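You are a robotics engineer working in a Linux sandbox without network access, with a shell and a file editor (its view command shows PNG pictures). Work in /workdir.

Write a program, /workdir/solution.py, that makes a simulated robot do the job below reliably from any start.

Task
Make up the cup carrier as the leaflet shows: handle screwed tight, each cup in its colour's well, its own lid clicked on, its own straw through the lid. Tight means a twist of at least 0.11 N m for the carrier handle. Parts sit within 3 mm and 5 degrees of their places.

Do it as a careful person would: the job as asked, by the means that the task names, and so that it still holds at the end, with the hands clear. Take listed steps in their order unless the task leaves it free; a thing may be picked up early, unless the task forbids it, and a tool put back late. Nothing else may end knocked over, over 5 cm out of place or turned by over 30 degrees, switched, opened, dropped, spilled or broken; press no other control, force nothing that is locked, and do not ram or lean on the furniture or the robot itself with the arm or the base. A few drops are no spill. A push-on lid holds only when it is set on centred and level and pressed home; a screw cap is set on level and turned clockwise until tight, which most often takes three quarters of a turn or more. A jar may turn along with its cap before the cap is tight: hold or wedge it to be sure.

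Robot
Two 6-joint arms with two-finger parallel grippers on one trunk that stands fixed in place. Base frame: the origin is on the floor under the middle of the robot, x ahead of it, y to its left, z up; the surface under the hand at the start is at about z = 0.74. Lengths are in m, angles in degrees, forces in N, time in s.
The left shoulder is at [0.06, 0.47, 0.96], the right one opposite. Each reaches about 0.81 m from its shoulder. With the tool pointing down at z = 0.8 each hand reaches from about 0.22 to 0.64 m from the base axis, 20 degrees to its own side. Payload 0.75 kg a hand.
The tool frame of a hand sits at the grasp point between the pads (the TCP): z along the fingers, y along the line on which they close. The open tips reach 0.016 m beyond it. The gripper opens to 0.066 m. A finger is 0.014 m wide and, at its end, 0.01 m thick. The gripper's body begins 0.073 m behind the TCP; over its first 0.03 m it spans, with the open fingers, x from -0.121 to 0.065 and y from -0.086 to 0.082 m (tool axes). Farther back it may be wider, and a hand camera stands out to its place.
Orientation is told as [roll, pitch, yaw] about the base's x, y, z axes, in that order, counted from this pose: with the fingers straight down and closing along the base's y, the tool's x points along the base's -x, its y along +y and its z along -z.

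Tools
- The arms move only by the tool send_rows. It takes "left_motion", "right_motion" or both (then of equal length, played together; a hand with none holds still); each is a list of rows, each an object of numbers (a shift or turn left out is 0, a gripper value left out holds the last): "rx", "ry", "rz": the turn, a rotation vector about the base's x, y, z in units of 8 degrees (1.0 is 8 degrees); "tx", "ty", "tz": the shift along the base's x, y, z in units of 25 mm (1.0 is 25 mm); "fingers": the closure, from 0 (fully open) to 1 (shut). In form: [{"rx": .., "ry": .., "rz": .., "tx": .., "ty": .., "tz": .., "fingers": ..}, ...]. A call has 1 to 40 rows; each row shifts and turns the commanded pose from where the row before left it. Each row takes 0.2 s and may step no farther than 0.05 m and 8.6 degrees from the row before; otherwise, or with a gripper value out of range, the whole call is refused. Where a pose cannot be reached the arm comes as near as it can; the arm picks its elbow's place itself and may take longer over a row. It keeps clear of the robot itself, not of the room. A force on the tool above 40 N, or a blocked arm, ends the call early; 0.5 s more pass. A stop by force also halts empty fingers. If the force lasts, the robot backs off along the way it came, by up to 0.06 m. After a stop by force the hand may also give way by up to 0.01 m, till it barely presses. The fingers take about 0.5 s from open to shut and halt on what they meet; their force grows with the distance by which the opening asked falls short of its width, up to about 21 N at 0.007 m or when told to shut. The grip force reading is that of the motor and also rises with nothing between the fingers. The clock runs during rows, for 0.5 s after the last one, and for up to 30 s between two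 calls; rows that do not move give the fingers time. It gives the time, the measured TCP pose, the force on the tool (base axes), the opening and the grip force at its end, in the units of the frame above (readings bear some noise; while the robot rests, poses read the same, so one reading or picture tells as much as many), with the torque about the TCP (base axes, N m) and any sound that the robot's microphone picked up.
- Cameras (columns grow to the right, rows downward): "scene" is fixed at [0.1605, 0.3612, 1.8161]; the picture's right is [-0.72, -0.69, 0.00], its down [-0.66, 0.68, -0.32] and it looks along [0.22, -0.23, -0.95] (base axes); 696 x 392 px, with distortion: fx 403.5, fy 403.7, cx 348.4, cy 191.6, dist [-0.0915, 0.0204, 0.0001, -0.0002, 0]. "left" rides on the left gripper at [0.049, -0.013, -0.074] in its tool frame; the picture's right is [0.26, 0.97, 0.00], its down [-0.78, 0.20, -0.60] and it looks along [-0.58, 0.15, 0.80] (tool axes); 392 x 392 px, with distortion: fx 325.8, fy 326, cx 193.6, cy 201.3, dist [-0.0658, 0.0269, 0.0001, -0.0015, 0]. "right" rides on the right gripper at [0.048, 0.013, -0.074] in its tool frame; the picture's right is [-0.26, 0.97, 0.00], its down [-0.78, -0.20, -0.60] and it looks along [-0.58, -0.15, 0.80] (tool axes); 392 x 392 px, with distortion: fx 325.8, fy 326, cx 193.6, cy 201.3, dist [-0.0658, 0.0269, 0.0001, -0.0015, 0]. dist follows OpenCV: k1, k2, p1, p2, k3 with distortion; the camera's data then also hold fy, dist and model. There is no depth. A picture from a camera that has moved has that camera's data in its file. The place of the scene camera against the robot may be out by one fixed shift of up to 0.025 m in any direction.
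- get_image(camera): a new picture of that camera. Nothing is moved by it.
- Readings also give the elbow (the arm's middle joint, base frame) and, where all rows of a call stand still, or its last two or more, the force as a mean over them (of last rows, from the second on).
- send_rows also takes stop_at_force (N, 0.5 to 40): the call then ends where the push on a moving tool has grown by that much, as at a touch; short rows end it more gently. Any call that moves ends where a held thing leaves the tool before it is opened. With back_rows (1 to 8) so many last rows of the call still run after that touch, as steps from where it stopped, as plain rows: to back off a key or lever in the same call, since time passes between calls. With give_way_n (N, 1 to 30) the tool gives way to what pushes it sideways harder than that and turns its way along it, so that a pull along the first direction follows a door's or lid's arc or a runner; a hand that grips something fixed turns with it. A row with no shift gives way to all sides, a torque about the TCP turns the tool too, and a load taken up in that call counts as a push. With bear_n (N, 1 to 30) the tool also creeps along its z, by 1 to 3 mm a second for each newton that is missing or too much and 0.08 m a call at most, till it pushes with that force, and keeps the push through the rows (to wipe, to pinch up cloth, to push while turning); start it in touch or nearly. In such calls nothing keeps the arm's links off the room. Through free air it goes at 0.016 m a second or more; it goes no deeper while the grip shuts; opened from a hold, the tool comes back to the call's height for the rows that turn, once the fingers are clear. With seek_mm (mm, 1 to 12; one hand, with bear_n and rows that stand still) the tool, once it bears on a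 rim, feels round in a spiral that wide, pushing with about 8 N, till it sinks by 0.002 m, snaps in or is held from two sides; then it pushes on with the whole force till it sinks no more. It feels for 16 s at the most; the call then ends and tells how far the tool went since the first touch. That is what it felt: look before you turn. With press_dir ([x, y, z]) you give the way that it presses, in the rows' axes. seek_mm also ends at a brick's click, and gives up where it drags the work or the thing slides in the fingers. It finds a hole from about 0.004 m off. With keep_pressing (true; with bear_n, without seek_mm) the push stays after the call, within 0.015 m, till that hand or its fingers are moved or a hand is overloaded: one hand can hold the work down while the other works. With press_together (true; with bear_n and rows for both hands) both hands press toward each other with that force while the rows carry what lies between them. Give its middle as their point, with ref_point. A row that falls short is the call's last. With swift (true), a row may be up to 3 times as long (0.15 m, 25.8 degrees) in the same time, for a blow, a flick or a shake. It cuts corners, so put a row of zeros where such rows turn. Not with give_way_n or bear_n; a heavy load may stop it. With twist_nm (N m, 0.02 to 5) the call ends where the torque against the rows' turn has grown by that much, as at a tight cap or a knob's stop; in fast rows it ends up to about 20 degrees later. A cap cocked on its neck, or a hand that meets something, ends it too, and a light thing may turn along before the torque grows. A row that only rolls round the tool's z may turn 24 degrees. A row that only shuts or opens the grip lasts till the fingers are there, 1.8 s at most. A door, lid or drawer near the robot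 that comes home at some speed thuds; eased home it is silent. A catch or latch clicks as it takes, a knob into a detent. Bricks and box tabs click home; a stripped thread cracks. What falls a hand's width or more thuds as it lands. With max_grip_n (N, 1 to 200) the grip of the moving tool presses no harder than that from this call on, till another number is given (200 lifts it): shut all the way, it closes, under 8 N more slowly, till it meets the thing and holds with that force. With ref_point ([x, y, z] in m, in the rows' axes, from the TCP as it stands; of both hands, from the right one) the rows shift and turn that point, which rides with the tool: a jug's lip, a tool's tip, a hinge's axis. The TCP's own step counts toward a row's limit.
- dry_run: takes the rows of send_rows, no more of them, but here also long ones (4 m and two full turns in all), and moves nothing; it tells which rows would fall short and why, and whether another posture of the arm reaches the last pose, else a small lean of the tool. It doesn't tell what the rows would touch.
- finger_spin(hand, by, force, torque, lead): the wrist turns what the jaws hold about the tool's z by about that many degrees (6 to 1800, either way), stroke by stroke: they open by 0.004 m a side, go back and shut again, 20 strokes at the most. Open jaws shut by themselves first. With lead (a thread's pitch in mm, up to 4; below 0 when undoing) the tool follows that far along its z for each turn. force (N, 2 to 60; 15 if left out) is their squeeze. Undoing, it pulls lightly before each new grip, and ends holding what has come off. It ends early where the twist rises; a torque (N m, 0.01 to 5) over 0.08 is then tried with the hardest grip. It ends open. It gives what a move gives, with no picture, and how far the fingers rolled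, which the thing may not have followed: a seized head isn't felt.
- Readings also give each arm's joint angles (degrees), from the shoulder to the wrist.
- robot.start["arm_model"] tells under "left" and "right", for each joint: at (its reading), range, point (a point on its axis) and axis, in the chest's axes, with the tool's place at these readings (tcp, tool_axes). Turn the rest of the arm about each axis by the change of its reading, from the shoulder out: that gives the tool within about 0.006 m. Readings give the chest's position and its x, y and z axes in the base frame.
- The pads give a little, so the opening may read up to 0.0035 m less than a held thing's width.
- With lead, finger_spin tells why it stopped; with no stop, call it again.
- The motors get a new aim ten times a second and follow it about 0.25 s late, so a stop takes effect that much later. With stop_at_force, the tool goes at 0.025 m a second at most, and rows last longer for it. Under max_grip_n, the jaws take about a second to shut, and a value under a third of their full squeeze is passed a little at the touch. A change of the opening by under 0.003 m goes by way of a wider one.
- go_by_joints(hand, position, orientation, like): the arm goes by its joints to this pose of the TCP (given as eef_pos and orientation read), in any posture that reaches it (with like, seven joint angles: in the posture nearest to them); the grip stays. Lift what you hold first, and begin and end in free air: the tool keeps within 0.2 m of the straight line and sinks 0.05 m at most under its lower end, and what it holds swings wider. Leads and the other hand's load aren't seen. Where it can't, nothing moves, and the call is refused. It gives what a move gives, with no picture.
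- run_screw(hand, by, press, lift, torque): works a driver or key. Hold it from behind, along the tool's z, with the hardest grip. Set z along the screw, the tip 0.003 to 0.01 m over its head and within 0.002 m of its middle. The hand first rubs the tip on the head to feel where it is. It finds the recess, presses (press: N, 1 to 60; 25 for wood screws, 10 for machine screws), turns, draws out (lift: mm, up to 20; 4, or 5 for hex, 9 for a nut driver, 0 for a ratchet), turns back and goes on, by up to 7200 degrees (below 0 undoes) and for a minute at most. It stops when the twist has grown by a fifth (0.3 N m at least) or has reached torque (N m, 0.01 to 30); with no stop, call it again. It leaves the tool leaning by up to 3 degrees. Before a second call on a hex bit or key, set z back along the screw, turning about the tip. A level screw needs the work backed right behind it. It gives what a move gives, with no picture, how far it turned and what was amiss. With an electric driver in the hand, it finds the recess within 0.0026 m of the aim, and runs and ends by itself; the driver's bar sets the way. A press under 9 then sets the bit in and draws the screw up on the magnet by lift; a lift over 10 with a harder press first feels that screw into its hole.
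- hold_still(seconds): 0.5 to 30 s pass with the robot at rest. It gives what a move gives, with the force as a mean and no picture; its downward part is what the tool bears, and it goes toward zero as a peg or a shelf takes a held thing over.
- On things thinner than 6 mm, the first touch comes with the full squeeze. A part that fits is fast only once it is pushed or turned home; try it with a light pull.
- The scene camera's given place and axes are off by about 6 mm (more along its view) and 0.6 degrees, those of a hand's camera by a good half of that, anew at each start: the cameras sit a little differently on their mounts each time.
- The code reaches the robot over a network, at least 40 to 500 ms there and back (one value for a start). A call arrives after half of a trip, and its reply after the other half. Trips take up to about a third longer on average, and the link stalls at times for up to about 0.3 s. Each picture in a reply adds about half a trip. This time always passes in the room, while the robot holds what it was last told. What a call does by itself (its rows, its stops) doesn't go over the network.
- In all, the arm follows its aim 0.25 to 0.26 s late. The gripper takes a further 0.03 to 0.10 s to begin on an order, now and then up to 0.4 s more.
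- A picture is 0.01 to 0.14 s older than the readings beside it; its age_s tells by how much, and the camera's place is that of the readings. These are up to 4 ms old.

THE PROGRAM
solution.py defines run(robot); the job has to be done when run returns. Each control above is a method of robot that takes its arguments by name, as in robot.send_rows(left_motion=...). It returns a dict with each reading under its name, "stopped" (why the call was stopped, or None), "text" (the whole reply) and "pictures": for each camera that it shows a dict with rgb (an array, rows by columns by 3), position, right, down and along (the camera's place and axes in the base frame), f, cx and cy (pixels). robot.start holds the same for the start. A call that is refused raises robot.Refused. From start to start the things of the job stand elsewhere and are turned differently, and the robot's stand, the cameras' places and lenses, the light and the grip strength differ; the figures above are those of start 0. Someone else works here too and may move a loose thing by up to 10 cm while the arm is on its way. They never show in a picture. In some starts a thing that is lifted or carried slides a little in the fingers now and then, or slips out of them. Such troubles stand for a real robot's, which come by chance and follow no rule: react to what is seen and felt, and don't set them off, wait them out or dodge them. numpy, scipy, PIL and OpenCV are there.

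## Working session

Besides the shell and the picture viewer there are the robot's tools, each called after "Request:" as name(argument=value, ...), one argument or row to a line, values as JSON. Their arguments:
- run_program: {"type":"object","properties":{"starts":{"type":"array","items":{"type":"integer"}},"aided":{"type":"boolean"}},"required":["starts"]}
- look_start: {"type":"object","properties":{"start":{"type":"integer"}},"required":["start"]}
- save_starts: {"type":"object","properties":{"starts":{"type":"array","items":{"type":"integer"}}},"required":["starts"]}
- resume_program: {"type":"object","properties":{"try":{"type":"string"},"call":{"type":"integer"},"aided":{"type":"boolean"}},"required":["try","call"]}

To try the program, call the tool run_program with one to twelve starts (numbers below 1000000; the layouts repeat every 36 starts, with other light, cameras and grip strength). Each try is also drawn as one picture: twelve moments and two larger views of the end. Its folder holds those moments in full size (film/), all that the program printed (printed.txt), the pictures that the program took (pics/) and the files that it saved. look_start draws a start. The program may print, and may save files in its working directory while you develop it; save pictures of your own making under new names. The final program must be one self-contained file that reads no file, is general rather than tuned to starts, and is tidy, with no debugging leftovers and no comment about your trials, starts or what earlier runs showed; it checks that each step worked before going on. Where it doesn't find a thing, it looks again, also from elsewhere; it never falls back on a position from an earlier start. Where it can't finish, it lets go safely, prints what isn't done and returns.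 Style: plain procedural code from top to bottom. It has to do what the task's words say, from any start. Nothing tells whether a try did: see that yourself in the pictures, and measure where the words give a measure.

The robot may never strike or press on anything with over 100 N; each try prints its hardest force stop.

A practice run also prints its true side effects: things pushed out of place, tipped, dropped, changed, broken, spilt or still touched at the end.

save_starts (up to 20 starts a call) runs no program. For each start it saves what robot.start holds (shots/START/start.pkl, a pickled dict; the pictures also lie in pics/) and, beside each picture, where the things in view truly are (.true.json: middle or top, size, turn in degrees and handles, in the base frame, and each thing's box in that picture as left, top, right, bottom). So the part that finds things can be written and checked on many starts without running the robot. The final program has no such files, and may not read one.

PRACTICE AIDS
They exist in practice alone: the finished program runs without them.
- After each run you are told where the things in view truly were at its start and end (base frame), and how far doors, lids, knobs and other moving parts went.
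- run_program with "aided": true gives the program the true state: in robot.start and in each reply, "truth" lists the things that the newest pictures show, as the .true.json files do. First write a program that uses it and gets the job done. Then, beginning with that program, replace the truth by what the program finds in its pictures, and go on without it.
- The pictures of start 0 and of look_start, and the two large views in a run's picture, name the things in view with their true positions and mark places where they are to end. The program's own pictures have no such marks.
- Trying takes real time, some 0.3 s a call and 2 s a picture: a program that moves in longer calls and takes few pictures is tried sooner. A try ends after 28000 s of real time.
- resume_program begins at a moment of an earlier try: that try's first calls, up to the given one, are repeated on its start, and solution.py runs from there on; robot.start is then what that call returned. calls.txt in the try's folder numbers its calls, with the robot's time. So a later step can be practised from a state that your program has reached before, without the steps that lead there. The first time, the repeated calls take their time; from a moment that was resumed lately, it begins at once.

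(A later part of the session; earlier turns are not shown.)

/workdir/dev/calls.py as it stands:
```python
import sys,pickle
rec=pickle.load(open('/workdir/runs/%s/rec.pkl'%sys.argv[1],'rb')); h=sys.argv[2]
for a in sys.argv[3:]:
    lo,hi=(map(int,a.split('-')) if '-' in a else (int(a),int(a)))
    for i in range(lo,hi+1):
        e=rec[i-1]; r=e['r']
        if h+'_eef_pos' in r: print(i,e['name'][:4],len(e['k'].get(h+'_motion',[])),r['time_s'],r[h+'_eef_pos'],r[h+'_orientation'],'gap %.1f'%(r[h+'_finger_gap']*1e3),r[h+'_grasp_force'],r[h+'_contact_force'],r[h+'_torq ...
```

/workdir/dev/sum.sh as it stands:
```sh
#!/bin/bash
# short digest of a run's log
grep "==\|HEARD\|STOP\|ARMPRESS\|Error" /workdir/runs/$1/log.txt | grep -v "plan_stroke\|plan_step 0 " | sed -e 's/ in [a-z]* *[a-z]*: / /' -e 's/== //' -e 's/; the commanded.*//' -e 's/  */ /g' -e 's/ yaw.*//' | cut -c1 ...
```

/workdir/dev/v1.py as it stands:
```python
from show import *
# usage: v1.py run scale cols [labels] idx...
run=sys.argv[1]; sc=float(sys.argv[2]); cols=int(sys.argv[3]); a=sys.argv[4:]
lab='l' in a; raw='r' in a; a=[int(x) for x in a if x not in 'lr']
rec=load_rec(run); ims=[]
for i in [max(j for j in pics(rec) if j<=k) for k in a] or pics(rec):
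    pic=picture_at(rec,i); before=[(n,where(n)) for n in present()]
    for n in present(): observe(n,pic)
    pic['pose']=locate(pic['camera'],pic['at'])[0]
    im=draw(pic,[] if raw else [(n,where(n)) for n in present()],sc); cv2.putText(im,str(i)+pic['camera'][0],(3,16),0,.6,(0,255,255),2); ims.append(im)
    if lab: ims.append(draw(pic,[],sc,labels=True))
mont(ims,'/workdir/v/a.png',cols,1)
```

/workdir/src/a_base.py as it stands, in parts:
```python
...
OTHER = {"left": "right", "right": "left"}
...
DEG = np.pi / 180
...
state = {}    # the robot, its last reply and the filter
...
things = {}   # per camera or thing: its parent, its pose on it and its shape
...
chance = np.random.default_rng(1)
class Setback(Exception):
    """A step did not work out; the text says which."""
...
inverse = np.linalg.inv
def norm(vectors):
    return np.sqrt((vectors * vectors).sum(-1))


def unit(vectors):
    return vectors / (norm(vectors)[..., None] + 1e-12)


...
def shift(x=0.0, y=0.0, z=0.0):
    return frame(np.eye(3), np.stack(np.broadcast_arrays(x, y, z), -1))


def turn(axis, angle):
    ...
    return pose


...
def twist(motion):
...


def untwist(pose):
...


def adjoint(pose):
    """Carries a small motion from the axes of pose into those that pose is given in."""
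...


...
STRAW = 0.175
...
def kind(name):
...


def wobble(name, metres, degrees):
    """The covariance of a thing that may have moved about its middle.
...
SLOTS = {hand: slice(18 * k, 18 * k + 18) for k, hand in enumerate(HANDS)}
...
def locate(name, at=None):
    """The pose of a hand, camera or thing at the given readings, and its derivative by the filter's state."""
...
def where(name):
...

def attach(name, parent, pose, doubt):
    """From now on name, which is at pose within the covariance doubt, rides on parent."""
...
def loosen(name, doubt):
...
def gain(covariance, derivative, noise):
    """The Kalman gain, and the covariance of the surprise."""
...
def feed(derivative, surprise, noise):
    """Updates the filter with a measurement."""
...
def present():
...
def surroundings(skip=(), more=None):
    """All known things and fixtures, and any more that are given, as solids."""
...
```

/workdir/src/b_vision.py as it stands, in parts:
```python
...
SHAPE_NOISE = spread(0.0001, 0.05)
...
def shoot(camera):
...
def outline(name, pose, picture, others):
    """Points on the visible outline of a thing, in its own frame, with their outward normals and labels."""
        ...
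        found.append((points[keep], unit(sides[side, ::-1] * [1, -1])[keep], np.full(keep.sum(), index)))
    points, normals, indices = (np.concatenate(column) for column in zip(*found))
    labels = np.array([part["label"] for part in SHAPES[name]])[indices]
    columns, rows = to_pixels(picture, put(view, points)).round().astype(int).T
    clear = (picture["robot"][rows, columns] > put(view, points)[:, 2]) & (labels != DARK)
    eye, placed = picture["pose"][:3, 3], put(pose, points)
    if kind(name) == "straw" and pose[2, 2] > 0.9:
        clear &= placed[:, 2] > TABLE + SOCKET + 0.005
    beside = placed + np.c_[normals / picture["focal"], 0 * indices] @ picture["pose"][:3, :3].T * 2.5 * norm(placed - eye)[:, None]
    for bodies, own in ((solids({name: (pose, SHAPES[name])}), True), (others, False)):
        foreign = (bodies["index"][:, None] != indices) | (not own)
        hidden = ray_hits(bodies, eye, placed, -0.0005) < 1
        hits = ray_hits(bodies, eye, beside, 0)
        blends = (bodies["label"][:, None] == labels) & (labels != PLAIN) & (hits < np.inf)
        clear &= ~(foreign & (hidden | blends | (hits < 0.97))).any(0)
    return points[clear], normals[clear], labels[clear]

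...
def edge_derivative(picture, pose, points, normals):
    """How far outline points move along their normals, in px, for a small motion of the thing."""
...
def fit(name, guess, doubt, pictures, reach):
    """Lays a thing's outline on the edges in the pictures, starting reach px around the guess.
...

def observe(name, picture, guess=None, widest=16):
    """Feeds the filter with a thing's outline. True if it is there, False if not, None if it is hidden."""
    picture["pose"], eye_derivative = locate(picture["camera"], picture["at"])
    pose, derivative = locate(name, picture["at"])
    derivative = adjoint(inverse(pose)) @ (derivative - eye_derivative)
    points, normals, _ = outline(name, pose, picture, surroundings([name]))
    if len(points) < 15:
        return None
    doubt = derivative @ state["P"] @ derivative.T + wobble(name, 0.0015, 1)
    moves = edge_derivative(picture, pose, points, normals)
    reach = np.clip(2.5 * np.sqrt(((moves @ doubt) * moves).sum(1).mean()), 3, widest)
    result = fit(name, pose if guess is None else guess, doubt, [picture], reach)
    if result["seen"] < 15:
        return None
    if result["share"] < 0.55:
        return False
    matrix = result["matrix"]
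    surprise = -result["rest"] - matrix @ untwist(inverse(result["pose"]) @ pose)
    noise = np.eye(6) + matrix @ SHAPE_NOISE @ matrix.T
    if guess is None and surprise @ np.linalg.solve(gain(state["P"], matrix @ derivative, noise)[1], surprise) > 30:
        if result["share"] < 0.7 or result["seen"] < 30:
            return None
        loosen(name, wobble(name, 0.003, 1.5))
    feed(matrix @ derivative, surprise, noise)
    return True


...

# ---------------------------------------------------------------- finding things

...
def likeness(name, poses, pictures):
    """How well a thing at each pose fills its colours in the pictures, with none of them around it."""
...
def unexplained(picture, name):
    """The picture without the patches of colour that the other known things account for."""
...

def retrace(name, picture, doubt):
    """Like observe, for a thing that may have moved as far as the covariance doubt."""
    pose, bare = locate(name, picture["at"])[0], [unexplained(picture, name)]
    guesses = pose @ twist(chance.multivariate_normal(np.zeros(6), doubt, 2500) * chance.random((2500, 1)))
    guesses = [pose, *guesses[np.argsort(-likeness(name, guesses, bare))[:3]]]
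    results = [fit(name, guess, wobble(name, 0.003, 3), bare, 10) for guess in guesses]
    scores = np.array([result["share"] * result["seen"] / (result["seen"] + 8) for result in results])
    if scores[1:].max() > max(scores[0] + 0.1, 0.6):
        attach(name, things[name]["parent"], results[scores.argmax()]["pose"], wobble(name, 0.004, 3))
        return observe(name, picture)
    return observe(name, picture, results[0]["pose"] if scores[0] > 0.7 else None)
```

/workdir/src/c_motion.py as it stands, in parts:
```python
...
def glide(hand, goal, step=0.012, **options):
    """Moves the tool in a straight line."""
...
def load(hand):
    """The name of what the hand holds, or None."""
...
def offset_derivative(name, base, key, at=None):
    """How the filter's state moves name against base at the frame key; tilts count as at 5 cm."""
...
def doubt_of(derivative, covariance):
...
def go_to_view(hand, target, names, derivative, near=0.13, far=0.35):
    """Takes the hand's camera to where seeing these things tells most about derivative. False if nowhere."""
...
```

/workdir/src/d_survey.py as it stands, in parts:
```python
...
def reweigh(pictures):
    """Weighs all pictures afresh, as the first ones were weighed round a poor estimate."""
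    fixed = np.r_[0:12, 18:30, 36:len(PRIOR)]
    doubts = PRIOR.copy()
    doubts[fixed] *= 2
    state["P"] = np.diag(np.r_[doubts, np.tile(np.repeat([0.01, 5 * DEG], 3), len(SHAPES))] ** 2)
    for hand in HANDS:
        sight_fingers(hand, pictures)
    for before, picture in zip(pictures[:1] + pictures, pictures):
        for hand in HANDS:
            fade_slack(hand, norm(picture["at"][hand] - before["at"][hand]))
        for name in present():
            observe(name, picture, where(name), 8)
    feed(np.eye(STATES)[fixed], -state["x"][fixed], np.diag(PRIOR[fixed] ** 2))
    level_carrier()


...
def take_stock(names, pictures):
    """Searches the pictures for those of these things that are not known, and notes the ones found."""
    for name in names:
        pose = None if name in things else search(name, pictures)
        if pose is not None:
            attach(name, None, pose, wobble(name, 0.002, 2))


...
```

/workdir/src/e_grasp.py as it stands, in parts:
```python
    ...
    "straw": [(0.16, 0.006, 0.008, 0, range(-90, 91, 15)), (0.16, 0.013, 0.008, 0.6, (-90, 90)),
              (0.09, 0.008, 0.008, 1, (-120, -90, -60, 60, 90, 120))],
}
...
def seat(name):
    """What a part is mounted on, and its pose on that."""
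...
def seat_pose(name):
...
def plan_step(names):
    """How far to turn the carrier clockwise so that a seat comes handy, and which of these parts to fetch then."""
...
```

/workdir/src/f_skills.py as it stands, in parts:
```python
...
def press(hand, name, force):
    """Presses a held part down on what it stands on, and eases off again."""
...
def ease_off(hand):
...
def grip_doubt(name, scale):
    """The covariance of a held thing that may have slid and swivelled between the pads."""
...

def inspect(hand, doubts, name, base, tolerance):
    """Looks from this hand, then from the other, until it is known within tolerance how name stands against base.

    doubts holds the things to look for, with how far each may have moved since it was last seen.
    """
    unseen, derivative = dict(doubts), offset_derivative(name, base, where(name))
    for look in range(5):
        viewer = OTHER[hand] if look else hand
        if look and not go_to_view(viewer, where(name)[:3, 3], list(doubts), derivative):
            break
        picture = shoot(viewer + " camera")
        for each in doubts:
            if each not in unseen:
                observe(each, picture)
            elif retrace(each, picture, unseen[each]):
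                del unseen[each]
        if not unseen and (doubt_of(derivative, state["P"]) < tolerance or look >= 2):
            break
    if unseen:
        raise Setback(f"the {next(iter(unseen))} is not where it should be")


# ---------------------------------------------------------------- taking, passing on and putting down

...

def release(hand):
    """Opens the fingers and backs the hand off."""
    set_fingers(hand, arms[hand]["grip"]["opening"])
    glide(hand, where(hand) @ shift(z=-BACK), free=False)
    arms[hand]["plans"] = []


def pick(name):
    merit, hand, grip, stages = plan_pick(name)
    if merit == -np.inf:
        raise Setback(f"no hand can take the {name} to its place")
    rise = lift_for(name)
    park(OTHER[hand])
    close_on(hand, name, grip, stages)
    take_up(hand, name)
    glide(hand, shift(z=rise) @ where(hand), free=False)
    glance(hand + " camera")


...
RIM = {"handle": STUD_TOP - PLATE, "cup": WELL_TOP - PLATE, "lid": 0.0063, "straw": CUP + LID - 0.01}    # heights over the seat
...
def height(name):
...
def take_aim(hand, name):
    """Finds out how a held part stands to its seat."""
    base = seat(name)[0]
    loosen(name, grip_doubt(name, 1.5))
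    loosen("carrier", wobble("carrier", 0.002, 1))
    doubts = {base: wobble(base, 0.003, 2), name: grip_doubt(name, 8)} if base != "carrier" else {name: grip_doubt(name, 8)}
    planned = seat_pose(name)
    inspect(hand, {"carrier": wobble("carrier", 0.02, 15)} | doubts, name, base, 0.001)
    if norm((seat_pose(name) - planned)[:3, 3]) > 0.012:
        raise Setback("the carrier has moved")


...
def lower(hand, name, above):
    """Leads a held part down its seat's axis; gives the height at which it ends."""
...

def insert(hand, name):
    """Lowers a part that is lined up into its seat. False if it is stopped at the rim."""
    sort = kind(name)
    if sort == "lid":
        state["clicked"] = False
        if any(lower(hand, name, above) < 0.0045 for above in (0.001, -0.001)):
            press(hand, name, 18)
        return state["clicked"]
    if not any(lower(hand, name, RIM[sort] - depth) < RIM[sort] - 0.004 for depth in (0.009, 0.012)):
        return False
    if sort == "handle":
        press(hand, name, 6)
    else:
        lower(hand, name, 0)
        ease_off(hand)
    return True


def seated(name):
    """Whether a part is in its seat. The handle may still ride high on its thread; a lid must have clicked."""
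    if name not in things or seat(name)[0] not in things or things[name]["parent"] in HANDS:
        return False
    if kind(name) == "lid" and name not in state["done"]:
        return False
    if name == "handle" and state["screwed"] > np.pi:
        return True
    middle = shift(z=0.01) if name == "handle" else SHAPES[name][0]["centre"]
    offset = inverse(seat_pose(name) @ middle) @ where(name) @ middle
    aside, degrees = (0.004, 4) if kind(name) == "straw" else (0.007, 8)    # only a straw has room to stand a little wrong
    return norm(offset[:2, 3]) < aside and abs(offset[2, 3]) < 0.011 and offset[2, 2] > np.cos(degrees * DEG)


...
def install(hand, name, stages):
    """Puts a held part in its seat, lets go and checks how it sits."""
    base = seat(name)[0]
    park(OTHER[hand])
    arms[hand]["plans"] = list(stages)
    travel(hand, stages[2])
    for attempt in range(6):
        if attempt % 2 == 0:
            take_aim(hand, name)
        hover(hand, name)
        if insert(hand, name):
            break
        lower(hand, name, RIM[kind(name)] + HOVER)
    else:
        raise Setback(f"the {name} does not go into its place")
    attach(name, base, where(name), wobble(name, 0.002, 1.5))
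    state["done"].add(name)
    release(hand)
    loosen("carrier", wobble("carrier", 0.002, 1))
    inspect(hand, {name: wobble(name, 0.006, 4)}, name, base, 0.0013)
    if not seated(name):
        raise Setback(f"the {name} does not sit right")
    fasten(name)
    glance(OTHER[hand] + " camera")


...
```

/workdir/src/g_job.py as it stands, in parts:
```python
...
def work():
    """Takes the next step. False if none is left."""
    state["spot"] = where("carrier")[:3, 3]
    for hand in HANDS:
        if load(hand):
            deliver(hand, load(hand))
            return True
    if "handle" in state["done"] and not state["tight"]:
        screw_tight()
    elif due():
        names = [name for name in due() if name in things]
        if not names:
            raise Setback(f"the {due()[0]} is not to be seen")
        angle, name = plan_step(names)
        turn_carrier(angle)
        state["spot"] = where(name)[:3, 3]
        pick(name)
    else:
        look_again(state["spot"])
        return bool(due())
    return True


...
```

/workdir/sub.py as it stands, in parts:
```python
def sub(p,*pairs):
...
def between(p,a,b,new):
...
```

View /workdir/v/a.png

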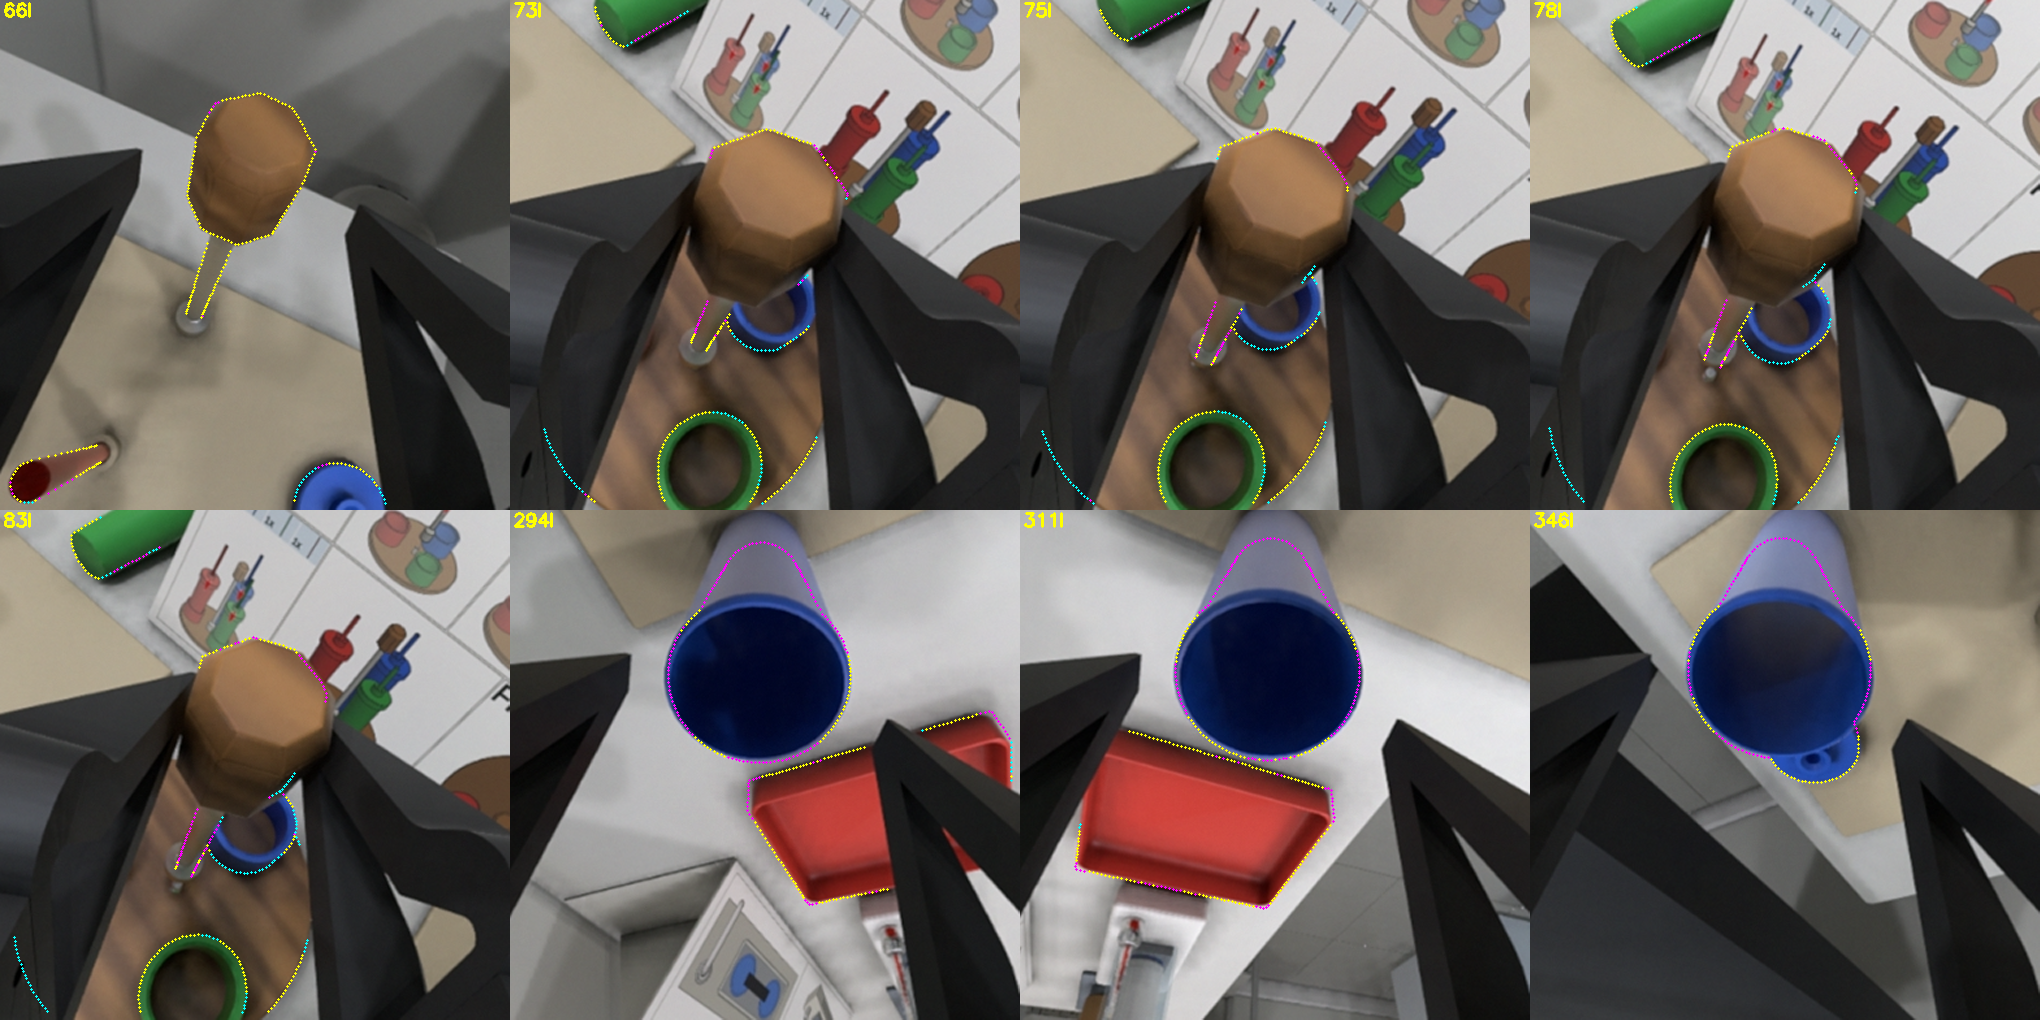

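```bash
cd /workdir; sed -n '/^\[649 /,/^\[677 /p' runs/026_start54/log.txt | grep "blue straw\|blue lid\|move left" | cut -c1-150 | head -40; python3 dev/calls.py 026_start54 left 663-668 | cut -c1-140; cd dev;  python3 v1.py 026_start54 1.3 4 651 654 656 658 661 663 669 677
```

```text
[649 1822s] == close_on left blue straw h160 t-60 gap 6.6 q [-66.  35.  87.  78.  46.  72.]
[650 1825s]   move left 6 err [1.   0.62 2.32] dq [ 0.03 -0.02 -0.37 -0.22  0.49 -0.14] q [-66.  30.  84.  71.  48.  82.] F [0.6, -3.3, -0.2]
[651 1826s]     obs left  blue straw True 1.00/24 [430.2  -3.5 895. ] err [1.2 0.5 2. ] tilt 0.7/1 yaw -92.0 age 0
[653 1837s]   move left 52 err [ 0.09  3.06 -0.24] dq [ 0.35 -0.62  1.07  0.04 -0.47  0.81] q [-14.  31.  62. -60.  93. -84.] F [-1.1, 0.3, -1.3]
[654 1839s]     obs left  blue lid True 0.96/28 [492.5 178.3 877.8] err [-0.5  2.3  1.8] tilt 0.2/0 yaw -25.0 age 0
[654 1839s]     obs left  blue straw True 0.97/30 [482.6 166.1 989.3] err [-11.4 -11.9  -5.7] tilt 7.9/1 yaw 171.0 age 0
[656 1852s]     obs right blue lid True 0.95/40 [492.8 178.  877.6] err [-0.2  2.   1.6] tilt 0.3/0 yaw -25.0 age 0
[656 1852s]     obs right blue straw True 0.78/117 [494.7 168.5 988.4] err [ 0.7 -9.5 -6.6] tilt 5.2/1 yaw 171.0 age 0
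[658 1863s]     obs right blue lid True 0.99/57 [492.5 177.8 877.3] err [-0.5  1.8  1.3] tilt 0.6/0 yaw -25.0 age 0
[658 1863s]     obs right blue straw False 0.00/95 [494.5 168.4 988.9] err [ 0.5 -9.6 -6.1] tilt 5.2/1 yaw 171.0 age 2
[659 1865s]   move left 3 err [ 0.36  3.21 -1.87] dq [ 0.37 -0.35  0.95  0.04 -0.31  0.74] q [-15.  31.  60. -55.  94. -88.] F [7.0, -1.9, 1.1]
[660 1867s]   move left 1 err [-0.18  2.55 -0.21] dq [ 0.3  -0.32  0.63 -0.06 -0.07  0.45] q [-15.  31.  59. -55.  94. -89.] F [-6.7, 2.2, -3.9]
[661 1868s]   move left 1 err [ 0.22  1.87 -0.08] dq [ 0.24 -0.31  0.57 -0.05 -0.23  0.44] q [-15.  31.  59. -55.  94. -89.] F [2.6, -0.8, -0.3]
[662 1870s]   move left 1 err [-0.02  0.91 -0.04] dq [ 0.12 -0.31  0.57 -0.07 -0.33  0.41] q [-15.  31.  59. -55.  94. -89.] F [4.6, -0.5, 1.0]
[663 1872s]     obs left  blue lid True 0.89/19 [492.8 177.8 877.3] err [-0.2  1.8  1.3] tilt 0.6/0 yaw -25.0 age 0
[663 1872s] == hover blue straw in blue lid: [-0.6 -0.4 31.8] tilt 0.2 q [-15.  31.  59. -55.  94. -89.]
[664 1875s]   move left 5 err [ 0.17  0.76 -2.06] dq [ 0.08 -0.26  0.78  0.09 -0.58  0.79] q [-15.  31.  63. -55.  92. -86.] F [2.5, -1.1, -1.0]
[664 1875s] == lower 121.0: 118.9 blue straw in blue lid: [-1.6  0.2 10.9] tilt 0.5
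[665 1883s]   move left 25 err [-0.86 -0.54 -1.27] dq [-0.02 -0.27  0.9  -0.48 -0.71  0.35] q [-15.  37.  76. -56.  80. -70.] F [-6.5, 1.7, -2.4]
[665 1883s] == lower 0.0: -1.2 blue straw in blue lid: [   1.3    0.8 -109.2] tilt 0.2
[668 1889s]   move left 8 err [-1.89 -0.4   0.55] dq [-0.03 -0.57  0.98 -0.22 -0.47  0.44] q [ -8.  36.  71. -54.  89. -72.] F [-2.7, 1.6, -1.5]
[669 1890s]     obs left  blue straw False 0.00/16 [492.9 177.  844.9] err [ 66.9 -82.   -1.1] tilt 0.6/2 yaw -165.0 age 0
[671 1896s]     obs right blue straw False 0.07/30 [492.9 177.  844.9] err [ 66.9 -82.   -1.1] tilt 0.6/2 yaw -165.0 age 0
[673 1900s]     obs right blue straw False 0.03/33 [492.9 177.  844.9] err [ 66.9 -82.   -1.1] tilt 0.6/2 yaw -165.0 age 0
[675 1906s]     obs right blue straw False 0.16/24 [492.9 177.  844.9] err [ 66.9 -82.   -1.1] tilt 0.6/2 yaw -165.0 age 0
[677 1911s]     obs right blue straw False 0.03/31 [492.9 177.  844.9] err [ 66.9 -82.   -1.1] tilt 0.6/2 yaw -165.0 age 0
664 send 8 1903.2 [0.4934, 0.1821, 1.0445] [0.9, 53.3, 72.1] gap 6.6 26.5 [2.5, -1.1, -1.0] [0.1, -0.1, 0.07]  
665 send 28 1909.7 [0.4919, 0.183, 0.9235] [1.6, 53.3, 72.8] gap 6.6 25.8 [-6.5, 1.7, -2.4] [-0.07, -0.13, 0.2]  
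666 send 1 1910.8 [0.4924, 0.1827, 0.9237] [1.2, 53.2, 72.4] gap 6.6 26.5 [6.5, -1.2, -0.8] [-0.01, 0.14, -0.11]  
667 send 2 1912.1 [0.4924, 0.1824, 0.924] [1.2, 53.3, 72.5] gap 33.7 0.1 [1.1, 0.8, 0.7] [0.1, 0.05, -0.09]  
668 send 11 1915.1 [0.5107, 0.2356, 0.9645] [1.0, 53.5, 72.6] gap 33.7 0.1 [-2.7, 1.6, -1.5] [0.03, -0.01, 0.01]  
```

View /workdir/v/a.png

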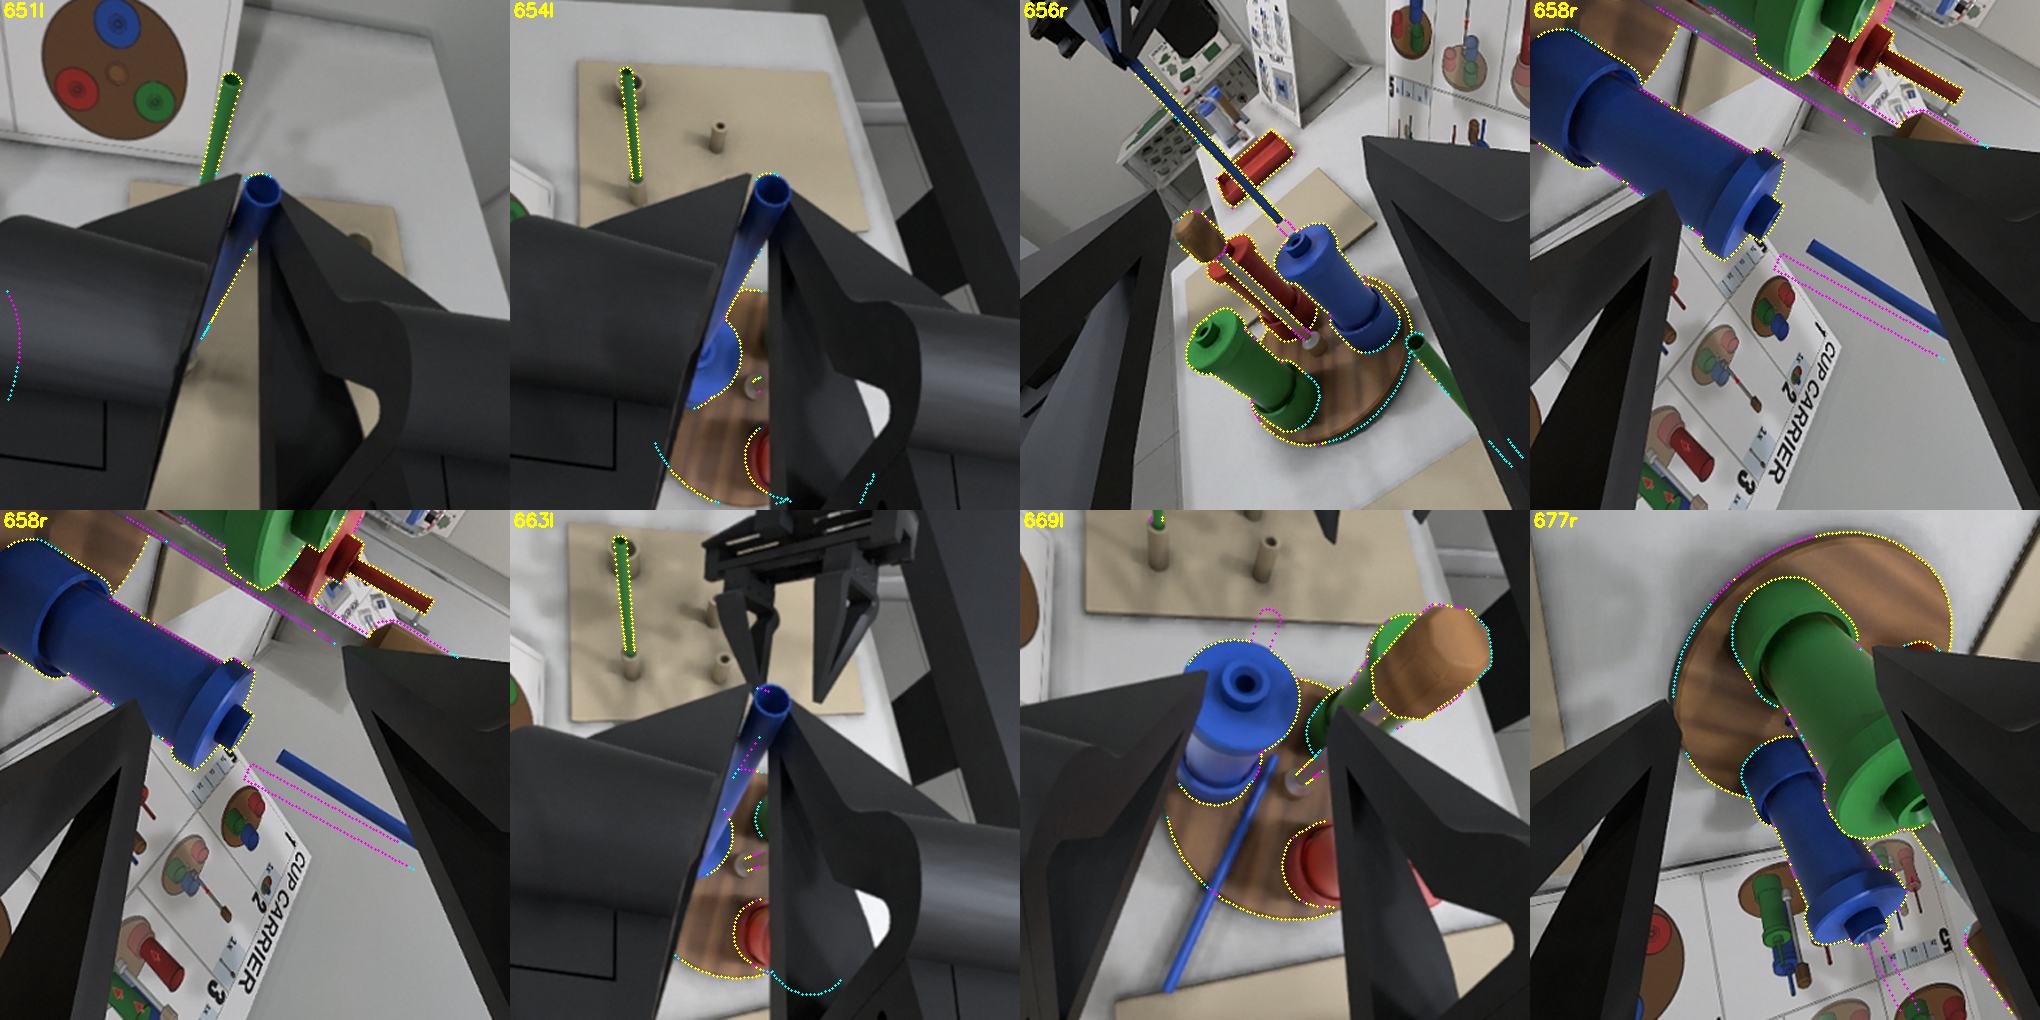

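```bash
cd /workdir; python3 - <<'E'
from sub import *
p='src/b_vision.py'
between(p,'def observe(','# ---------------------------------------------------------------- finding things','''def observe(name, picture, guess=None, leeway=None):
    """Feeds the filter with a thing's outline. True if it is there, False if not, None if that is not to be told.

    If the thing shows clearly, but not where the filter would have it, it is taken to have moved within leeway.
    """
    picture["pose"], eye_derivative = locate(picture["camera"], picture["at"])
    pose, derivative = locate(name, picture["at"])
    guess = pose if guess is None else guess
    points, normals, _ = outline(name, guess, picture, surroundings([name]))
    if len(points) < 15:
        return None
    derivative = adjoint(inverse(pose)) @ (derivative - eye_derivative)
    doubt = derivative @ state["P"] @ derivative.T + wobble(name, 0.0015, 1)
    moves = edge_derivative(picture, guess, points, normals)
    reach = np.clip(2.5 * np.sqrt(((moves @ doubt) * moves).sum(1).mean()), 3, 16 if guess is pose else 8)
    result = fit(name, guess, doubt, [picture], reach)
    if result["seen"] < 15:
        return None
    if result["share"] < 0.55:
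        return False
    matrix, offset = result["matrix"], inverse(result["pose"]) @ pose
    surprise = -result["rest"] - matrix @ untwist(offset)
    noise = np.eye(6) + matrix @ SHAPE_NOISE @ matrix.T
    if surprise @ np.linalg.solve(gain(state["P"], matrix @ derivative, noise)[1], surprise) > 30:
        if result["share"] < 0.7 or result["seen"] < 30:
            return None
        loosen(name, wobble(name, 0.003, 1.5) if leeway is None else leeway)
    things[name]["base"], state["x"][SLOTS[name]] = things[name]["base"] @ inverse(offset), untwist(offset)
    feed(matrix @ derivative, surprise, noise)
    return True


def glance(hand):
    """Takes a picture with an empty hand's camera and observes all known things in it."""
    picture = shoot(hand + " camera")
    for name in present():
        observe(name, picture)


''')
between(p,'def retrace(',None,'''def retrace(name, picture, doubt):
    """Like observe, for a thing that may have moved as far as the covariance doubt."""
    pose, bare = locate(name, picture["at"])[0], [unexplained(picture, name)]
    guesses = pose @ twist(chance.multivariate_normal(np.zeros(6), doubt, 2500) * chance.random((2500, 1)))
    guesses = [pose, *guesses[np.argsort(-likeness(name, guesses, bare))[:3]]]
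    results = [fit(name, guess, wobble(name, 0.003, 3), bare, 10) for guess in guesses]
    scores = np.array([result["share"] * result["seen"] / (result["seen"] + 8) for result in results])
    if scores[1:].max() > max(scores[0] + 0.1, 0.6):
        return observe(name, picture, results[scores.argmax()]["pose"], doubt)
    return observe(name, picture, results[0]["pose"] if scores[0] > 0.7 else None)
''')
sub(p,'''    beside = placed + np''','''    if kind(name) == "cup":    # seen from end on, its wall mirrors the table
        clear &= (indices > 0) | (np.abs(unit(placed - eye) @ pose[:3, 2]) < np.cos(32 * DEG))
    beside = placed + np''')
p='src/d_survey.py'
sub(p,'observe(name, picture, where(name), 8)','observe(name, picture, where(name))')
p='src/f_skills.py'
between(p,'def inspect(','# ---------------------------------------------------------------- taking,','''def inspect(hand, doubts, name, base, tolerance, sightings=1):
    """Looks from both hands, and moves the other one round until it is known within tolerance how name stands against base.

    doubts holds the things to look for, with how far each may have moved. A hand sees too little of what it holds itself.
    """
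    seen, derivative = dict.fromkeys(doubts, 0), offset_derivative(name, base, where(name))
    for look in range(7):
        viewer = OTHER[hand] if look else hand
        if look > 1 and not go_to_view(viewer, where(name)[:3, 3], list(doubts), derivative):
            break
        picture = shoot(viewer + " camera")
        for each in doubts:
            verdict = None if each == load(viewer) else retrace(each, picture, doubts[each])
            seen[each] = max(seen[each] + {True: 1, None: 0, False: -1}[verdict], 0)
        if all(seen.values()) and seen[name] >= sightings and (doubt_of(derivative, state["P"]) < tolerance or look >= 4):
            return
    if not all(seen.values()):
        raise Setback(f"the {min(seen, key=seen.get)} is not where it should be")


''')
sub(p,'''    glide(hand, shift(z=rise) @ where(hand), free=False)
    glance(hand + " camera")
''','''    glide(hand, shift(z=rise) @ where(hand), free=False)
''','''    release(hand)
    glance(hand + " camera")
''','''    release(hand)
    glance(hand)
''','name, base, 0.001)\n','name, base, 0.001, sightings=2)\n',
'''        glance(hand + " camera")
        if norm''','''        glance(OTHER[hand])
        if norm''',
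'''    inspect(hand, {name: wobble(name, 0.006, 4)}, name, base, 0.0013)
''','''    inspect(hand, {name: wobble(name, 0.006, 4)}, name, base, 0.0015 if kind(name) == "straw" else 0.003)
''','''    glance(OTHER[hand] + " camera")
''','''    glance(OTHER[hand])
''')
between(p,'def insert(','def seated(','''def enters(hand, name):
    """Whether the other hand's camera agrees that a held part has passed the rim of its seat."""
    loosen(name, grip_doubt(name, 1))
    if retrace(name, shoot(OTHER[hand] + " camera"), grip_doubt(name, 8)) is False:
        return False
    at_rim = inverse(seat_pose(name)) @ where(name) @ shift(z=RIM[kind(name)] - height(name))
    return height(name) < RIM[kind(name)] - 0.004 and norm(at_rim[:2, 3]) < 0.005


def insert(hand, name):
    """Lowers a part that is lined up into its seat. False if it does not get there."""
    sort = kind(name)
    if sort == "lid":
        state["clicked"] = False
        if any(lower(hand, name, above) < 0.0045 for above in (0.001, -0.001)):
            press(hand, name, 18)
        return state["clicked"]
    if not any(lower(hand, name, RIM[sort] - depth) < RIM[sort] - 0.0045 for depth in (0.009, 0.012)) or not enters(hand, name):
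        return False
    if sort == "handle":
        press(hand, name, 6)
    else:
        lower(hand, name, 0)
        ease_off(hand)
    return enters(hand, name)


''')
sub(p,'''    for attempt in range(6):
        if attempt % 2 == 0:
            take_aim(hand, name)
        hover''','''    for _ in range(6):
        take_aim(hand, name)
        hover''')
p='src/e_grasp.py'
sub(p,'''(0.09, 0.008, 0.008, 1, (-120, -90, -60, 60, 90, 120))],''','''(0.09, 0.008, 0.008, 1, (-120, -90, -60, 60, 90, 120)), (0.125, 0.013, 0.008, 1.2, (-110, -90, -70, 70, 90, 110))],''')
sub('src/g_job.py','''        angle, name = plan_step(names)
''','''        for name in names:
            if kind(name) == "straw" and where(name)[2, 2] < 0.5 and chance.random() < 0.5:    # either end will do for its top
                attach(name, None, where(name) @ shift(z=STRAW) @ turn(0, np.pi), wobble(name, 0.002, 2))
        angle, name = plan_step(names)
''')
E
grep -n "glance\|widest" src/*.py; dev/sum.sh 026_start47 | grep -v "hover\|lower 0.0\|snap" | cut -c1-100
```

```text
src/b_vision.py:261:def glance(hand):
src/f_skills.py:144:    glance(hand)
src/f_skills.py:180:        glance(OTHER[hand])
src/f_skills.py:261:    glance(OTHER[hand])
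[56 174s] survey missing []
[64 211s] close_on left handle h181 t-45 gap 30.4 q [-49. 40. 65. 38. 43. 122.]
[76 240s] lower 5.5: 16.9 handle [ 1.2 6.1 30.4] tilt 1.0
[77 242s] lower 2.5: 16.9 handle [ 0.9 8.7 30.4] tilt 1.4
[78 244s] lower 24.5: 21.7 handle [-0.3 -0.9 35.2] tilt 0.2
[81 249s] lower 5.5: 16.8 handle [-1.2 4.3 30.3] tilt 1.1
[82 251s] lower 2.5: 16.6 handle [-1.6 7.4 30.1] tilt 1.2
[83 253s] lower 24.5: 23.1 handle [ 0.6 -0.3 36.6] tilt 0.2
[89 264s] lower 5.5: 22.2 handle [-3.9 13.2 35.7] tilt 1.8
[90 266s] lower 2.5: 19.5 handle [-6. 15.2 33. ] tilt 2.0
[91 268s] lower 24.5: 21.6 handle [ 0. 0. 35.1] tilt 0.2
[94 272s] lower 5.5: 19.8 handle [-3.7 10.4 33.3] tilt 1.5
[95 274s] lower 2.5: 19.4 handle [-6.3 14.5 32.9] tilt 2.2
[96 276s] lower 24.5: 22.1 handle [ 0.5 -0.5 35.6] tilt 0.2
[105 296s] lower 5.5: 4.6 handle [-0.4 -0.2 18.1] tilt 0.2
[107 298s] press 4.3 handle [-0. -1.6 17.8] tilt 0.8
[111 303s] install DONE handle [ 0.1 0. 19.8] tilt 0.3 | [480.4 237. 860.1] err [-0.6 1. 2.1] tilt 0
[127 343s] stroke along -0 pried 0 total 300 handle [ 0. 0. 15.5] tilt 0.0 | [480.5 234.6 762.4] err
[144 377s] stroke along 1 pried 0 total 569 handle [ 0. 0. 15.5] tilt 0.0 | [478.5 235.3 762.2] err 
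[163 416s] stroke along 0 pried 0 total 839 handle [ 0. 0. 15.5] tilt 0.0 | [478. 235.7 762.2] err [
[177 445s] stroke along 1 pried 0 total 1019 handle [ 0. 0. 15.5] tilt 0.0 | [477. 233.7 762.2] err 
[186 465s] STOP stopped in row 16 (left hand): the torque grew by the amount asked
[191 472s] stroke along 5 pried 1 total 1085 handle [ 0. 0. 15.5] tilt 0.0 | [476.2 236.4 762.2] err
[201 488s] close_on left green cup h110 t-15 gap 50.2 q [ 5. 32. 83. 11. 76. 35.]
[214 535s] lower 23.5: 21.9 green cup [ 54.5 -30.5 35.4] tilt 0.1
[225 556s] install DONE green cup [ 55.6 -30.3 14.5] tilt 0.4 | [444.2 182.9 813.8] err [-0.8 -2.1 0
[237 580s] close_on left red cup h110 t-30 gap 50.8 q [ 1. 35. 81. 25. 41. 129.]
[248 618s] lower 23.5: 23.2 red cup [-54. -28.9 36.7] tilt 0.3
[258 638s] install DONE red cup [-54.1 -31.2 13.5] tilt 0.0 | [448.7 294.8 811.9] err [ 1.7 1.8 -1.1
[267 657s] close_on left blue cup h110 t0 gap 50.3 q [ 18. 34. 81. 5. 63. -44.]
[280 701s] lower 23.5: 23.6 blue cup [ 1.4 63.7 37.1] tilt 0.4
[290 720s] install DONE blue cup [ 1.1 63.7 14.1] tilt 0.1 | [539. 235.8 813.3] err [ 0. -1.2 0.3] t
[298 739s] close_on left red lid h24 t-20 gap 19.5 q [ 3. 22. 125. 1. 53. 2.]
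[308 773s] lower 1.0: 1.7 red lid [ 0.8 -0.4 113.4] tilt 0.1
[310 777s] press -0.7 red lid [ -0.1 -3. 111. ] tilt 1.6
[318 791s] install DONE red lid [ 0. -0. 111.8] tilt 0.2 | [443.6 289.7 877.3] err [-2.4 -4.3 1.3] t
[326 817s] close_on left green lid h24 t-30 gap 20.3 q [ -56. 45. 82. -31. 26. -131.]
[337 851s] lower 1.0: 1.0 green lid [ -0.5 -0.1 112.7] tilt 0.1
[339 855s] press -0.7 green lid [ 1. 4. 111.] tilt 2.8
[347 872s] install DONE green lid [ 0.5 0.6 111.5] tilt 0.2 | [443.6 184.4 876.7] err [-0.4 -1.6 0.7
[355 898s] close_on right blue lid h22 t0 gap 21.1 q [ 38. 34. 98. 11. 41. -42.]
[364 917s] put_down [386.3 -21.3 762. ] err [-0.7 -1.3 3. ] tilt 0.9/0
[373 943s] close_on left blue lid h24 t-30 gap 20.8 q [-62. 43. 87. 38. 24. 116.]
[383 982s] lower 1.0: 2.8 blue lid [ -1.6 1.1 114.5] tilt 0.4
[385 986s] press 0.3 blue lid [ -3.1 -6. 112. ] tilt 3.1
[393 1001s] install DONE blue lid [ 0.2 -0.6 111.6] tilt 0.3 | [537.6 236.9 877.2] err [-0.4 -1.1 1.
[403 1029s] close_on left red straw h160 t-45 gap 6.5 q [-56. 41. 68. 36. 36. 128.]
[418 1079s] lower 121.0: 121.4 red straw [-0.1 -1.5 13.4] tilt 0.3
[428 1104s] install DONE red straw [ -3.3 -2.3 -107. ] tilt 1.7 | [444.5 291.5 846.1] err [-3.5 -1.5
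[437 1130s] close_on left blue straw h160 t-45 gap 6.8 q [-53. 32. 83. 47. 37. 111.]
[450 1179s] lower 121.0: 121.4 blue straw [ 0.2 0.8 13.4] tilt 0.2
[460 1207s] install DONE blue straw [ 4.3 -0.6 -106.8] tilt 1.9 | [537.6 235.3 846.2] err [-2.4 -1.7
[469 1228s] close_on left green straw h160 t-45 gap 6.2 q [-44. 44. 62. 25. 33. 145.]
[482 1268s] lower 121.0: 121.5 green straw [-0.3 -0.2 13.5] tilt 0.1
[492 1291s] install DONE green straw [ 0.6 -2.3 -106.9] tilt 1.1 | [444.6 184.5 846.4] err [-1.4 -0.
[505 1334s] look_again missing [] done 10
```

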